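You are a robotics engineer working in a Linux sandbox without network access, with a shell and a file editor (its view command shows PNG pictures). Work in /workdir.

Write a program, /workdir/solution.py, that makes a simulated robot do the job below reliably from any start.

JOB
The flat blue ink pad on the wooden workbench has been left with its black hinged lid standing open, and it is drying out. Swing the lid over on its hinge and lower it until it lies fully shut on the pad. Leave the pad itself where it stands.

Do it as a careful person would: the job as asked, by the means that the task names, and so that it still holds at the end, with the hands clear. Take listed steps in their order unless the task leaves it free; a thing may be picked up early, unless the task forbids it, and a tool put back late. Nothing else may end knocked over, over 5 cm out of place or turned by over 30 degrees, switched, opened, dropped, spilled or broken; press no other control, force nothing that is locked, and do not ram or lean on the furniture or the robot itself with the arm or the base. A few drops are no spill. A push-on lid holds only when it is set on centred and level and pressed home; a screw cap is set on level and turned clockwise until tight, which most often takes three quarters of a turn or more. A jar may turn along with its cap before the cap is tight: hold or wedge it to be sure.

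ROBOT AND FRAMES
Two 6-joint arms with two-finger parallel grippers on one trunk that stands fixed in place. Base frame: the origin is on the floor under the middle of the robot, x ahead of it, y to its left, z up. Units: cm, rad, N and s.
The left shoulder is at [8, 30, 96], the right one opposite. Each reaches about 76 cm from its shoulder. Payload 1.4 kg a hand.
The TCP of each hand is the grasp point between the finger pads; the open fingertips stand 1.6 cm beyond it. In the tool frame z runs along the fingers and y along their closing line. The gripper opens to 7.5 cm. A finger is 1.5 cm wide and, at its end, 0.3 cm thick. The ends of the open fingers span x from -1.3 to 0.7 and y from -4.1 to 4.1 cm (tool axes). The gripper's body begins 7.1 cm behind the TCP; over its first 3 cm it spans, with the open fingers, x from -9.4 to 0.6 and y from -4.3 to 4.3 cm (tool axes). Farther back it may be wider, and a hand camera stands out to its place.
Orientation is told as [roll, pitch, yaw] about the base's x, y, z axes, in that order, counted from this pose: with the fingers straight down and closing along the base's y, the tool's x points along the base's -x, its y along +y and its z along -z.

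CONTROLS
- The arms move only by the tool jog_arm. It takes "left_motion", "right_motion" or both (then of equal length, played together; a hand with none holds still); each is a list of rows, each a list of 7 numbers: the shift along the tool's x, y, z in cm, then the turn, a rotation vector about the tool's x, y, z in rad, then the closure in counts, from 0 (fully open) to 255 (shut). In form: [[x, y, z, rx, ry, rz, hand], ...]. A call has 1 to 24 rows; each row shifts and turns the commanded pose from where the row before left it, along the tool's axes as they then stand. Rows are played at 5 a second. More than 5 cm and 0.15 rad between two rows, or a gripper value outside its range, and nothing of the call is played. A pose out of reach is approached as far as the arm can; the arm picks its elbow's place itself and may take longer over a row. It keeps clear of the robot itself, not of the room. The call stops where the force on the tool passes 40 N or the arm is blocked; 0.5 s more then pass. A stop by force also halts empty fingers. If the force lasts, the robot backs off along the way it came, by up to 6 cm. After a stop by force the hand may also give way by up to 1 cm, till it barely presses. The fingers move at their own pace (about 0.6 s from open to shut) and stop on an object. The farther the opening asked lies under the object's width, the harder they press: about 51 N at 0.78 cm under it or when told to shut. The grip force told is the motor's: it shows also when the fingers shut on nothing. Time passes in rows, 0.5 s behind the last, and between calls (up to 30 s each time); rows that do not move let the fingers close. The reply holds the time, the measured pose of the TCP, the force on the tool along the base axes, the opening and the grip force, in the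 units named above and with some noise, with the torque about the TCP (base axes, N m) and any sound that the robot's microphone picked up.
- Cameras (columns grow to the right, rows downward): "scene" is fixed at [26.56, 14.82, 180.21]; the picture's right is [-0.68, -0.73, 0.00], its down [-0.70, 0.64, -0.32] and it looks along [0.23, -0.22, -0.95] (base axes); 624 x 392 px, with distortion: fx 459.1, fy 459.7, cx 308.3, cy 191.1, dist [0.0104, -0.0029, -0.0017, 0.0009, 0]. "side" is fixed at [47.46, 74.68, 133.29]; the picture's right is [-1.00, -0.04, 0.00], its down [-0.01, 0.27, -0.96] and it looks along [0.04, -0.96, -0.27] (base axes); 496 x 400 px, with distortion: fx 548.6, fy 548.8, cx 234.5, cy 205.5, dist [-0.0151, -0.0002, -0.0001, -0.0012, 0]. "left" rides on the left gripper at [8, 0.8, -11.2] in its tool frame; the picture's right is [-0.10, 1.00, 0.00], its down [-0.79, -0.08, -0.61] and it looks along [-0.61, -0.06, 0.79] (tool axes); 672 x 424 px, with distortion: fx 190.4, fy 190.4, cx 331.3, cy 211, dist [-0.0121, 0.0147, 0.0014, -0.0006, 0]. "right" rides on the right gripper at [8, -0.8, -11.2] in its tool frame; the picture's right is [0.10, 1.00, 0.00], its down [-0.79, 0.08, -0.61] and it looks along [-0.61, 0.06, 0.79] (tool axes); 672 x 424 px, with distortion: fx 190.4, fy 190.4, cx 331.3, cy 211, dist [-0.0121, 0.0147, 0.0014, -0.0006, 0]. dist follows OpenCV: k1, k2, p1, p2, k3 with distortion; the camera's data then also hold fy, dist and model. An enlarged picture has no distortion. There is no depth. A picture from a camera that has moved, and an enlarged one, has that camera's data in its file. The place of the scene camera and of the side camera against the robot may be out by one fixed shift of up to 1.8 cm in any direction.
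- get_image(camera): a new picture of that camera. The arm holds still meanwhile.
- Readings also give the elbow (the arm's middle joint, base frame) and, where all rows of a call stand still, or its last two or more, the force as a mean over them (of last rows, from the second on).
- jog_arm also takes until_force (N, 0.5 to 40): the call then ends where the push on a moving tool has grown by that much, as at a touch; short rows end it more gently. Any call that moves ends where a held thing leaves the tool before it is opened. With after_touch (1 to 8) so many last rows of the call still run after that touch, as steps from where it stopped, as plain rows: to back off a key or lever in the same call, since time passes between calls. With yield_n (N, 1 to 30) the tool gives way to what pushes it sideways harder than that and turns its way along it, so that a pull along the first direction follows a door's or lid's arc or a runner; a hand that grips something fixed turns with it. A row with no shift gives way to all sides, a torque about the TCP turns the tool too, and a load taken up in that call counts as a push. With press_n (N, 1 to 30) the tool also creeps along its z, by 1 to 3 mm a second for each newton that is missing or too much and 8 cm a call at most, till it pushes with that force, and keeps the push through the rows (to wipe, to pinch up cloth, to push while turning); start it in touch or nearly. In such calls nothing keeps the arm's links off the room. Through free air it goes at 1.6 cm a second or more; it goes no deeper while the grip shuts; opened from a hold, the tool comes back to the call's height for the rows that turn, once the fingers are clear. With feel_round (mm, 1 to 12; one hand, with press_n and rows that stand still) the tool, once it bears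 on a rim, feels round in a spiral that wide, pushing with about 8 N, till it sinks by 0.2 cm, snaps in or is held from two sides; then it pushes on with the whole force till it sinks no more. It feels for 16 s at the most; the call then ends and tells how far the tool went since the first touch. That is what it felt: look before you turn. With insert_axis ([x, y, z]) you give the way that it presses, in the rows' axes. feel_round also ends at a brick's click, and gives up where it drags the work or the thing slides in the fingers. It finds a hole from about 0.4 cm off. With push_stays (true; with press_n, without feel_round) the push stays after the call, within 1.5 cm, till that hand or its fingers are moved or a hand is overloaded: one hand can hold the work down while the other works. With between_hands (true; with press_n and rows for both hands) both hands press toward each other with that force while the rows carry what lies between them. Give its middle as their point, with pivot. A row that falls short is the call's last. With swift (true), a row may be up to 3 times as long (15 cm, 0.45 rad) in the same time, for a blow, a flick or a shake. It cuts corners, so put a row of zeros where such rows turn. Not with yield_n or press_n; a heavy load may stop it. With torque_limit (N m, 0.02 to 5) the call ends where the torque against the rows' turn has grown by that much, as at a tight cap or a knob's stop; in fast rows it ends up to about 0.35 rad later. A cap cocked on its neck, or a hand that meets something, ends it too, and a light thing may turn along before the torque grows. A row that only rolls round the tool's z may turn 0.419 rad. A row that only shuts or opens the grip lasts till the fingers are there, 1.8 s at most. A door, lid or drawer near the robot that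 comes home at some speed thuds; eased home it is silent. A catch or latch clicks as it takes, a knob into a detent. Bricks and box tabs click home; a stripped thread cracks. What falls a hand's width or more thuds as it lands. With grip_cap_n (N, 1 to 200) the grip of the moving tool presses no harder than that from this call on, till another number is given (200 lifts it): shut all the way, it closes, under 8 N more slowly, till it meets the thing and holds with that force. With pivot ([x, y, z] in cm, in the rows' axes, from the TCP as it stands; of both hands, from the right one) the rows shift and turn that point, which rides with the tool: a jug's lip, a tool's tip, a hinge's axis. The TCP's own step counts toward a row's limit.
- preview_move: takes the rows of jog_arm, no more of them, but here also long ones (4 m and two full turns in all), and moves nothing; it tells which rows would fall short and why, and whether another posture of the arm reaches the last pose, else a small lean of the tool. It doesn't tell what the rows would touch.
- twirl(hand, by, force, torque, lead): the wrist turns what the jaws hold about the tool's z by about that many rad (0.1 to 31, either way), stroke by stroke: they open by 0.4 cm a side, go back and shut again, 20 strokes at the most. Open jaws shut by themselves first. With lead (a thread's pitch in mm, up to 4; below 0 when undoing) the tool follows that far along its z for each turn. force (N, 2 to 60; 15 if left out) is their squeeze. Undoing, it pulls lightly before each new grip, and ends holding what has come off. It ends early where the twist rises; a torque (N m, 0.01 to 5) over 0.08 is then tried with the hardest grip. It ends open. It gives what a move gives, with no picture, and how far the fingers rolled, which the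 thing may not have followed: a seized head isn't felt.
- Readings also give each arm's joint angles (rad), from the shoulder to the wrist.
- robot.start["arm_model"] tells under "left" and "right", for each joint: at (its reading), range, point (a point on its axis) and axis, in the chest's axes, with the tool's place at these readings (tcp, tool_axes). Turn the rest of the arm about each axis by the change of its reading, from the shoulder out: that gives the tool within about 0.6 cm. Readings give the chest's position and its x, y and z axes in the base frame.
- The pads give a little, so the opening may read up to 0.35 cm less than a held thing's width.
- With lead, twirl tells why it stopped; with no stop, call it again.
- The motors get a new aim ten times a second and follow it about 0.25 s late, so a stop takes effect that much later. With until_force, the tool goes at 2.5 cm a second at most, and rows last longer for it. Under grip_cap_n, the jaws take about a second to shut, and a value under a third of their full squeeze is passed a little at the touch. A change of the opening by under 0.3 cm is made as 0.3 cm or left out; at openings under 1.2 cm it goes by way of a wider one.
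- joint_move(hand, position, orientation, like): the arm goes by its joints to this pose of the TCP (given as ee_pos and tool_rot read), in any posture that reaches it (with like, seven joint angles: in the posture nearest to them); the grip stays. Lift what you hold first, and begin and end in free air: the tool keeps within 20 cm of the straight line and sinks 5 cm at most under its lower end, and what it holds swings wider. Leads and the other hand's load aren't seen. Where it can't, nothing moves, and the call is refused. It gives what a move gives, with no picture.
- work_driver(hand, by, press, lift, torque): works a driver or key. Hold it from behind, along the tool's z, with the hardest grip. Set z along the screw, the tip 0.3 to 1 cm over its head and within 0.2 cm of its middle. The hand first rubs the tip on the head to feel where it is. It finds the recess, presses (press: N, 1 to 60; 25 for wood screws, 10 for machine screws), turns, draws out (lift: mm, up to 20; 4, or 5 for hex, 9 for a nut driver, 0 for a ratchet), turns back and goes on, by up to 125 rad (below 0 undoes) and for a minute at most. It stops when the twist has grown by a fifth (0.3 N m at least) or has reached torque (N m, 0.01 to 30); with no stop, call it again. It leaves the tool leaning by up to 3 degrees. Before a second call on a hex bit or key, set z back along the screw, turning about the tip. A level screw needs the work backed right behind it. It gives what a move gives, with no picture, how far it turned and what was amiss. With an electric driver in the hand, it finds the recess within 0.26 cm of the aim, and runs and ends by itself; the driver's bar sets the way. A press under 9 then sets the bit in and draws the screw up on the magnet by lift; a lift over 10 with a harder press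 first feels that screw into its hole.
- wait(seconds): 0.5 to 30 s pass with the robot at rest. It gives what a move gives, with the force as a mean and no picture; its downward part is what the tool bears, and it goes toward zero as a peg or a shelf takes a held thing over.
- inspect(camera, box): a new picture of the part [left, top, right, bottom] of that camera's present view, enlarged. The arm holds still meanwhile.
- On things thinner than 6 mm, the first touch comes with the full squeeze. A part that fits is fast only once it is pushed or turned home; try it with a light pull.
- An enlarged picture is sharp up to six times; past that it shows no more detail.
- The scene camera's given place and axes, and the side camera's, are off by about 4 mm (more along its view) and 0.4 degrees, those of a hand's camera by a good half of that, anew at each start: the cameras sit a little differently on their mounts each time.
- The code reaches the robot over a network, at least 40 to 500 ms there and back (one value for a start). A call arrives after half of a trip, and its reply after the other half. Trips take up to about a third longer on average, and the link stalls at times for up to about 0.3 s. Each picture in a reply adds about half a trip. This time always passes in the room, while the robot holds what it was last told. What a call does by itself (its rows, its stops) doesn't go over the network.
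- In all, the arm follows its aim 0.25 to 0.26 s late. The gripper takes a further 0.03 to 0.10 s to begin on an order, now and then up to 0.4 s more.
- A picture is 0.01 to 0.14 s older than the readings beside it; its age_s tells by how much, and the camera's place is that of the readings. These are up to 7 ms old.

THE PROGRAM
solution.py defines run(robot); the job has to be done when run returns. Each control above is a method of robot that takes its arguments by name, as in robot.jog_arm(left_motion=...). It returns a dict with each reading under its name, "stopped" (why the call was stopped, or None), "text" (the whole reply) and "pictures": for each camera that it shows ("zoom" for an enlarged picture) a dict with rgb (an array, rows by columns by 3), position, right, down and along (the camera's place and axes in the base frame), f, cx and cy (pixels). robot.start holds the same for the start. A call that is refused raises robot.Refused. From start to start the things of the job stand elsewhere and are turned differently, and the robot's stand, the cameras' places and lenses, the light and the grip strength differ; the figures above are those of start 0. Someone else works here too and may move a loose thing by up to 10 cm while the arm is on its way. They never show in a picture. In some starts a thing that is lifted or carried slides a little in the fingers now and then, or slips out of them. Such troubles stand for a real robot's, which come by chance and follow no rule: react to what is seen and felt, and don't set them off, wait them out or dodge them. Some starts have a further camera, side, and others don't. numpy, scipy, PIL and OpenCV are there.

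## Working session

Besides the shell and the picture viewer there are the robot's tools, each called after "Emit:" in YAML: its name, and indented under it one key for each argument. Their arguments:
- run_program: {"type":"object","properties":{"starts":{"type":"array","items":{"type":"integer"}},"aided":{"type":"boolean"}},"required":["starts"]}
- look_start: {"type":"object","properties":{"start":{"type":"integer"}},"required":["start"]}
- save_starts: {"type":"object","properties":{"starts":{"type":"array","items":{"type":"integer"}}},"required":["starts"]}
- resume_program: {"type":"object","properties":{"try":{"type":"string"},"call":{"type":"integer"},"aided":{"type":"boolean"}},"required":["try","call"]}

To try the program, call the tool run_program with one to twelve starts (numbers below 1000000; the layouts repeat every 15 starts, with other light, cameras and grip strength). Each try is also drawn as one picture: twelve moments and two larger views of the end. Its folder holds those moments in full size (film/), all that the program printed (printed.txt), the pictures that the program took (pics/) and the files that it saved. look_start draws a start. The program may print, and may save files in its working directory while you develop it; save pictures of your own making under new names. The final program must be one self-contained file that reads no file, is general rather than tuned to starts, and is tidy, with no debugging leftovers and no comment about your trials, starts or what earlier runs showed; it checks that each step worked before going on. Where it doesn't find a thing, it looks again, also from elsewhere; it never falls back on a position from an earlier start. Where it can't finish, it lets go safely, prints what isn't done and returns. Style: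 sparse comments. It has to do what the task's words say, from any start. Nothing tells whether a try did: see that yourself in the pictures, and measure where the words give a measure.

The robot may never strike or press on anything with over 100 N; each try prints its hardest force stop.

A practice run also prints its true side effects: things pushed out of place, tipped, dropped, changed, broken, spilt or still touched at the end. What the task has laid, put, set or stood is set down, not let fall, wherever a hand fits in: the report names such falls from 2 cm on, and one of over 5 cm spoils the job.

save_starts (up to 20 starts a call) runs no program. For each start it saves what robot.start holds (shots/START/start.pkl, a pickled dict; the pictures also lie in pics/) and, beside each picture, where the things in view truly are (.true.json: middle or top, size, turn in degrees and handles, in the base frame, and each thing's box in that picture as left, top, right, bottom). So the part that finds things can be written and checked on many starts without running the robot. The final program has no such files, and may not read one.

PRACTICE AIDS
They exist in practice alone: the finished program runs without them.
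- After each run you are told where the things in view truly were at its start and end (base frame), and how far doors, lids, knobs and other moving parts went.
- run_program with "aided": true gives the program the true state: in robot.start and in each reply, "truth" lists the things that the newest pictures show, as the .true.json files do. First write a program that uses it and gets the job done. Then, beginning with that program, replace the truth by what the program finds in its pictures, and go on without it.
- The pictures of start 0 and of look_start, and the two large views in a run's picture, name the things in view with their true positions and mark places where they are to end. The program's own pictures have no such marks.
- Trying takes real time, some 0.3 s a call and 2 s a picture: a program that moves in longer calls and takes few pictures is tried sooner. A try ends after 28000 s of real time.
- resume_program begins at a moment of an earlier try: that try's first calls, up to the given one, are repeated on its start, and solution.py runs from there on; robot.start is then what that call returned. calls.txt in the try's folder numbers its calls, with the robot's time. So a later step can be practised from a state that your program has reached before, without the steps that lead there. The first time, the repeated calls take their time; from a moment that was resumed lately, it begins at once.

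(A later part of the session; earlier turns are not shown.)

View /workdir/runs/020_start107/film.png

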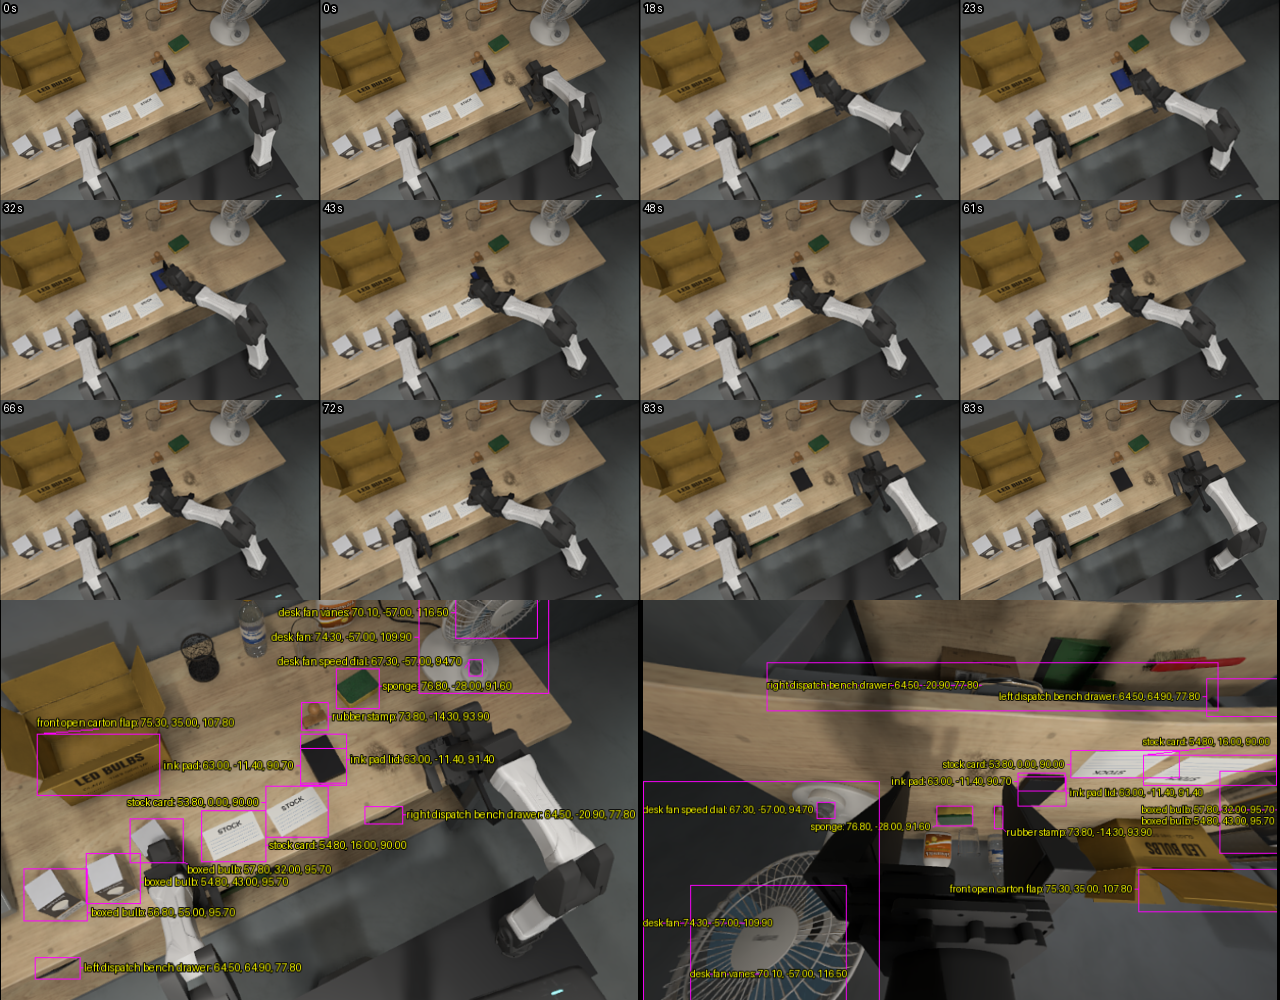

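```bash
cd /workdir && md5sum solution.py solution_v1.py && for d in runs/020_* runs/021_*; do echo "$d | $(tr '\n' ' ' < $d/printed.txt) | thuds in calls: $(grep -ci thud $d/calls.txt)"; done; ls runs/021_start114 runs/021_start114/pics | head -50; tail -8 runs/021_start114/calls.txt | cut -c1-220
python3 - <<'EOF'
import glob,cv2,numpy as np
ims=[]
for d in sorted(glob.glob('runs/020_*')+glob.glob('runs/021_*')):
    f=sorted(glob.glob(d+'/pics/*zoom*.png'))[-1]
    im=cv2.resize(cv2.imread(f),(448,283)); im=np.clip(im*1.4,0,255).astype(np.uint8)
    cv2.putText(im,d.split('_')[1],(5,20),0,.7,(255,0,255),2); ims.append(im)
ims.append(np.zeros_like(ims[0]))
cv2.imwrite('final_views.png',np.vstack([np.hstack(ims[i:i+4]) for i in range(0,16,4)]))
EOF
```

```text
6be458144cc0ca08e85e74f24765d1e9  solution.py
6be458144cc0ca08e85e74f24765d1e9  solution_v1.py
runs/020_start100 | Done: the lid lies shut on the pad.  | thuds in calls: 0
runs/020_start101 | Done: the lid lies shut on the pad.  | thuds in calls: 0
runs/020_start102 | Done: the lid lies shut on the pad.  | thuds in calls: 0
runs/020_start103 | Done: the lid lies shut on the pad.  | thuds in calls: 0
runs/020_start104 | Done: the lid lies shut on the pad.  | thuds in calls: 0
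runs/020_start105 | Done: the lid lies shut on the pad.  | thuds in calls: 0
runs/020_start106 | Done: the lid lies shut on the pad.  | thuds in calls: 0
runs/020_start107 | Done: the lid lies shut on the pad.  | thuds in calls: 0
runs/021_start108 | Done: the lid lies shut on the pad.  | thuds in calls: 0
runs/021_start109 | Done: the lid lies shut on the pad.  | thuds in calls: 0
runs/021_start110 | Done: the lid lies shut on the pad.  | thuds in calls: 0
runs/021_start111 | Done: the lid lies shut on the pad.  | thuds in calls: 0
runs/021_start112 | Done: the lid lies shut on the pad.  | thuds in calls: 0
runs/021_start113 | Done: the lid lies shut on the pad.  | thuds in calls: 0
runs/021_start114 | Done: the lid lies shut on the pad.  | thuds in calls: 0
runs/021_start114:
calls.txt
film
film.png
pics
printed.txt
solution.py

runs/021_start114/pics:
000_left.json
000_left.png
000_right.json
000_right.png
000_scene.json
000_scene.png
000_side.json
000_side.png
001_scene.json
001_scene.png
002_zoom.json
002_zoom.png
006_zoom.json
006_zoom.png
009_zoom.json
009_zoom.png
013_zoom.json
013_zoom.png
016_zoom.json
016_zoom.png
020_zoom.json
020_zoom.png
024_zoom.json
024_zoom.png
028_zoom.json
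028_zoom.png
032_zoom.json
032_zoom.png
048_zoom.json
048_zoom.png
069_zoom.json
069_zoom.png
51 67.2 s jog_arm
52 68.4 s jog_arm
53 69.7 s jog_arm
54 71.3 s jog_arm
55 72.7 s jog_arm
56 73.7 s wait
57 73.8 s inspect
58 79.5 s jog_arm
```

View /workdir/final_views.png

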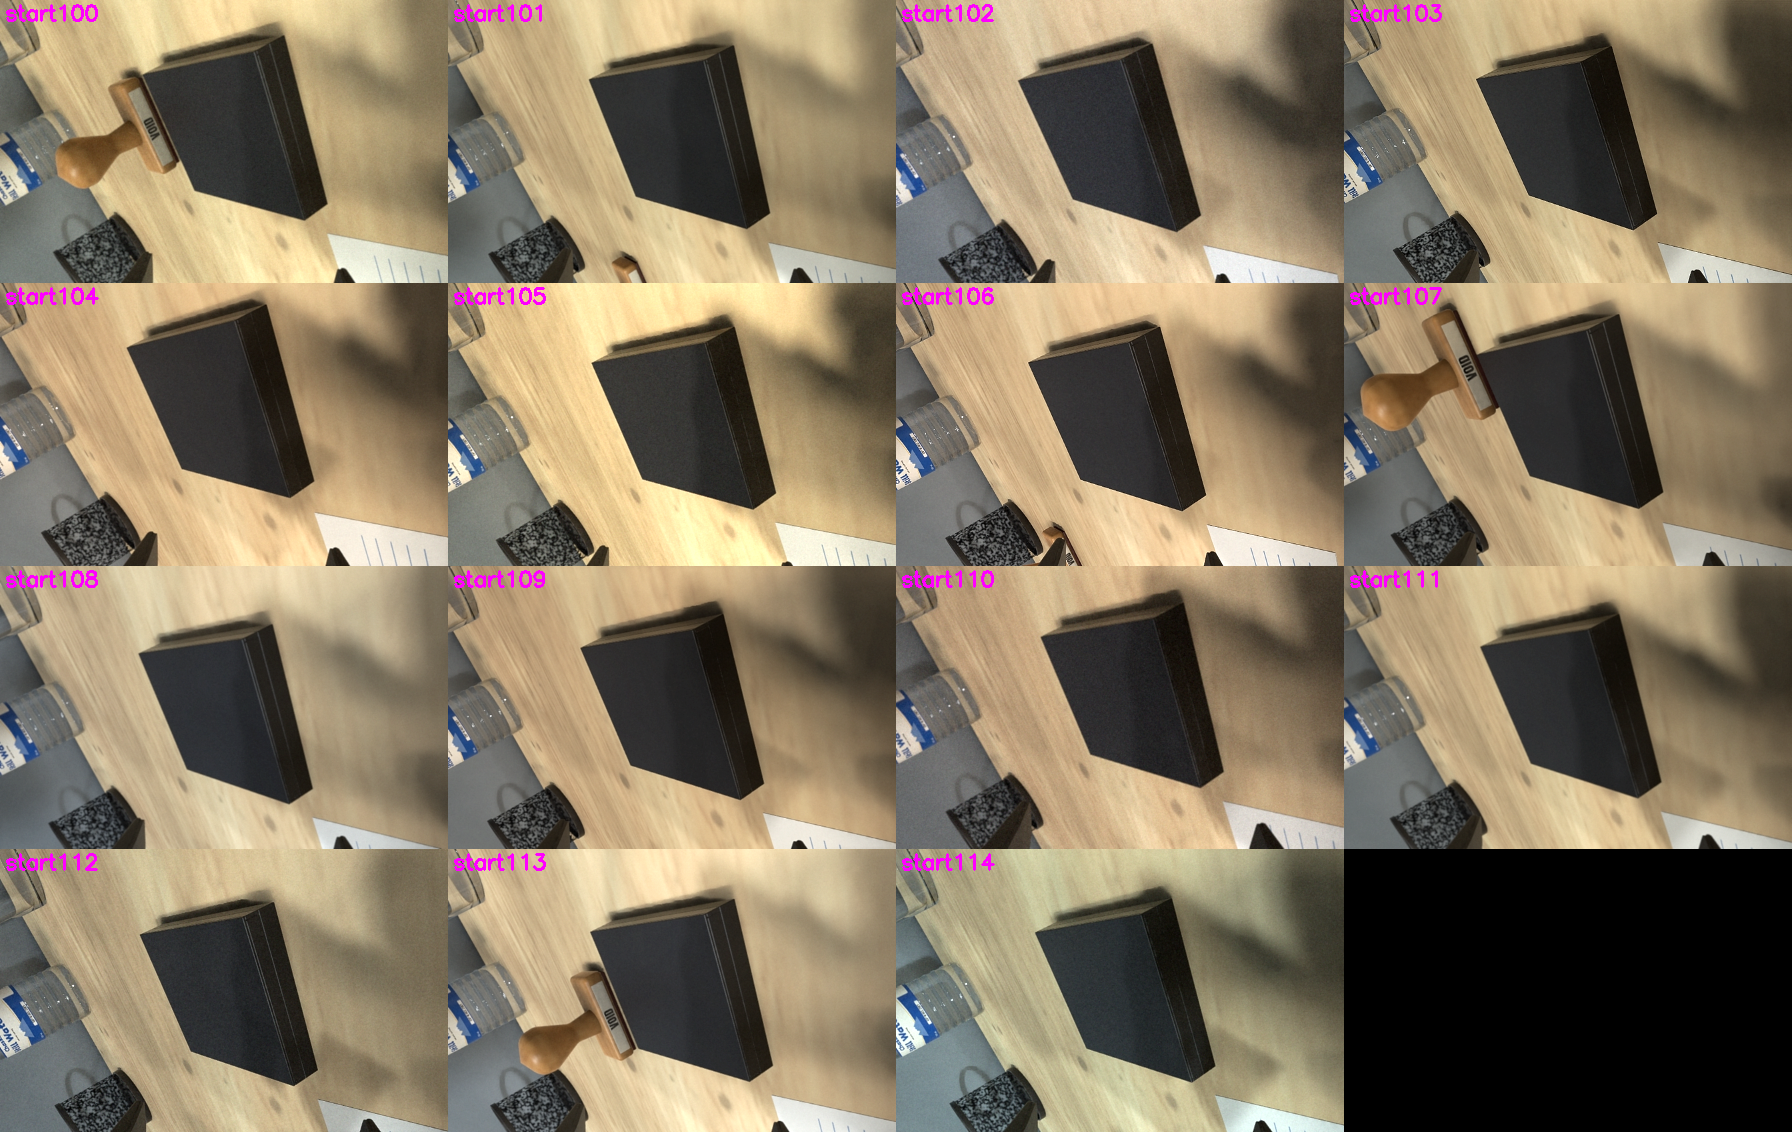

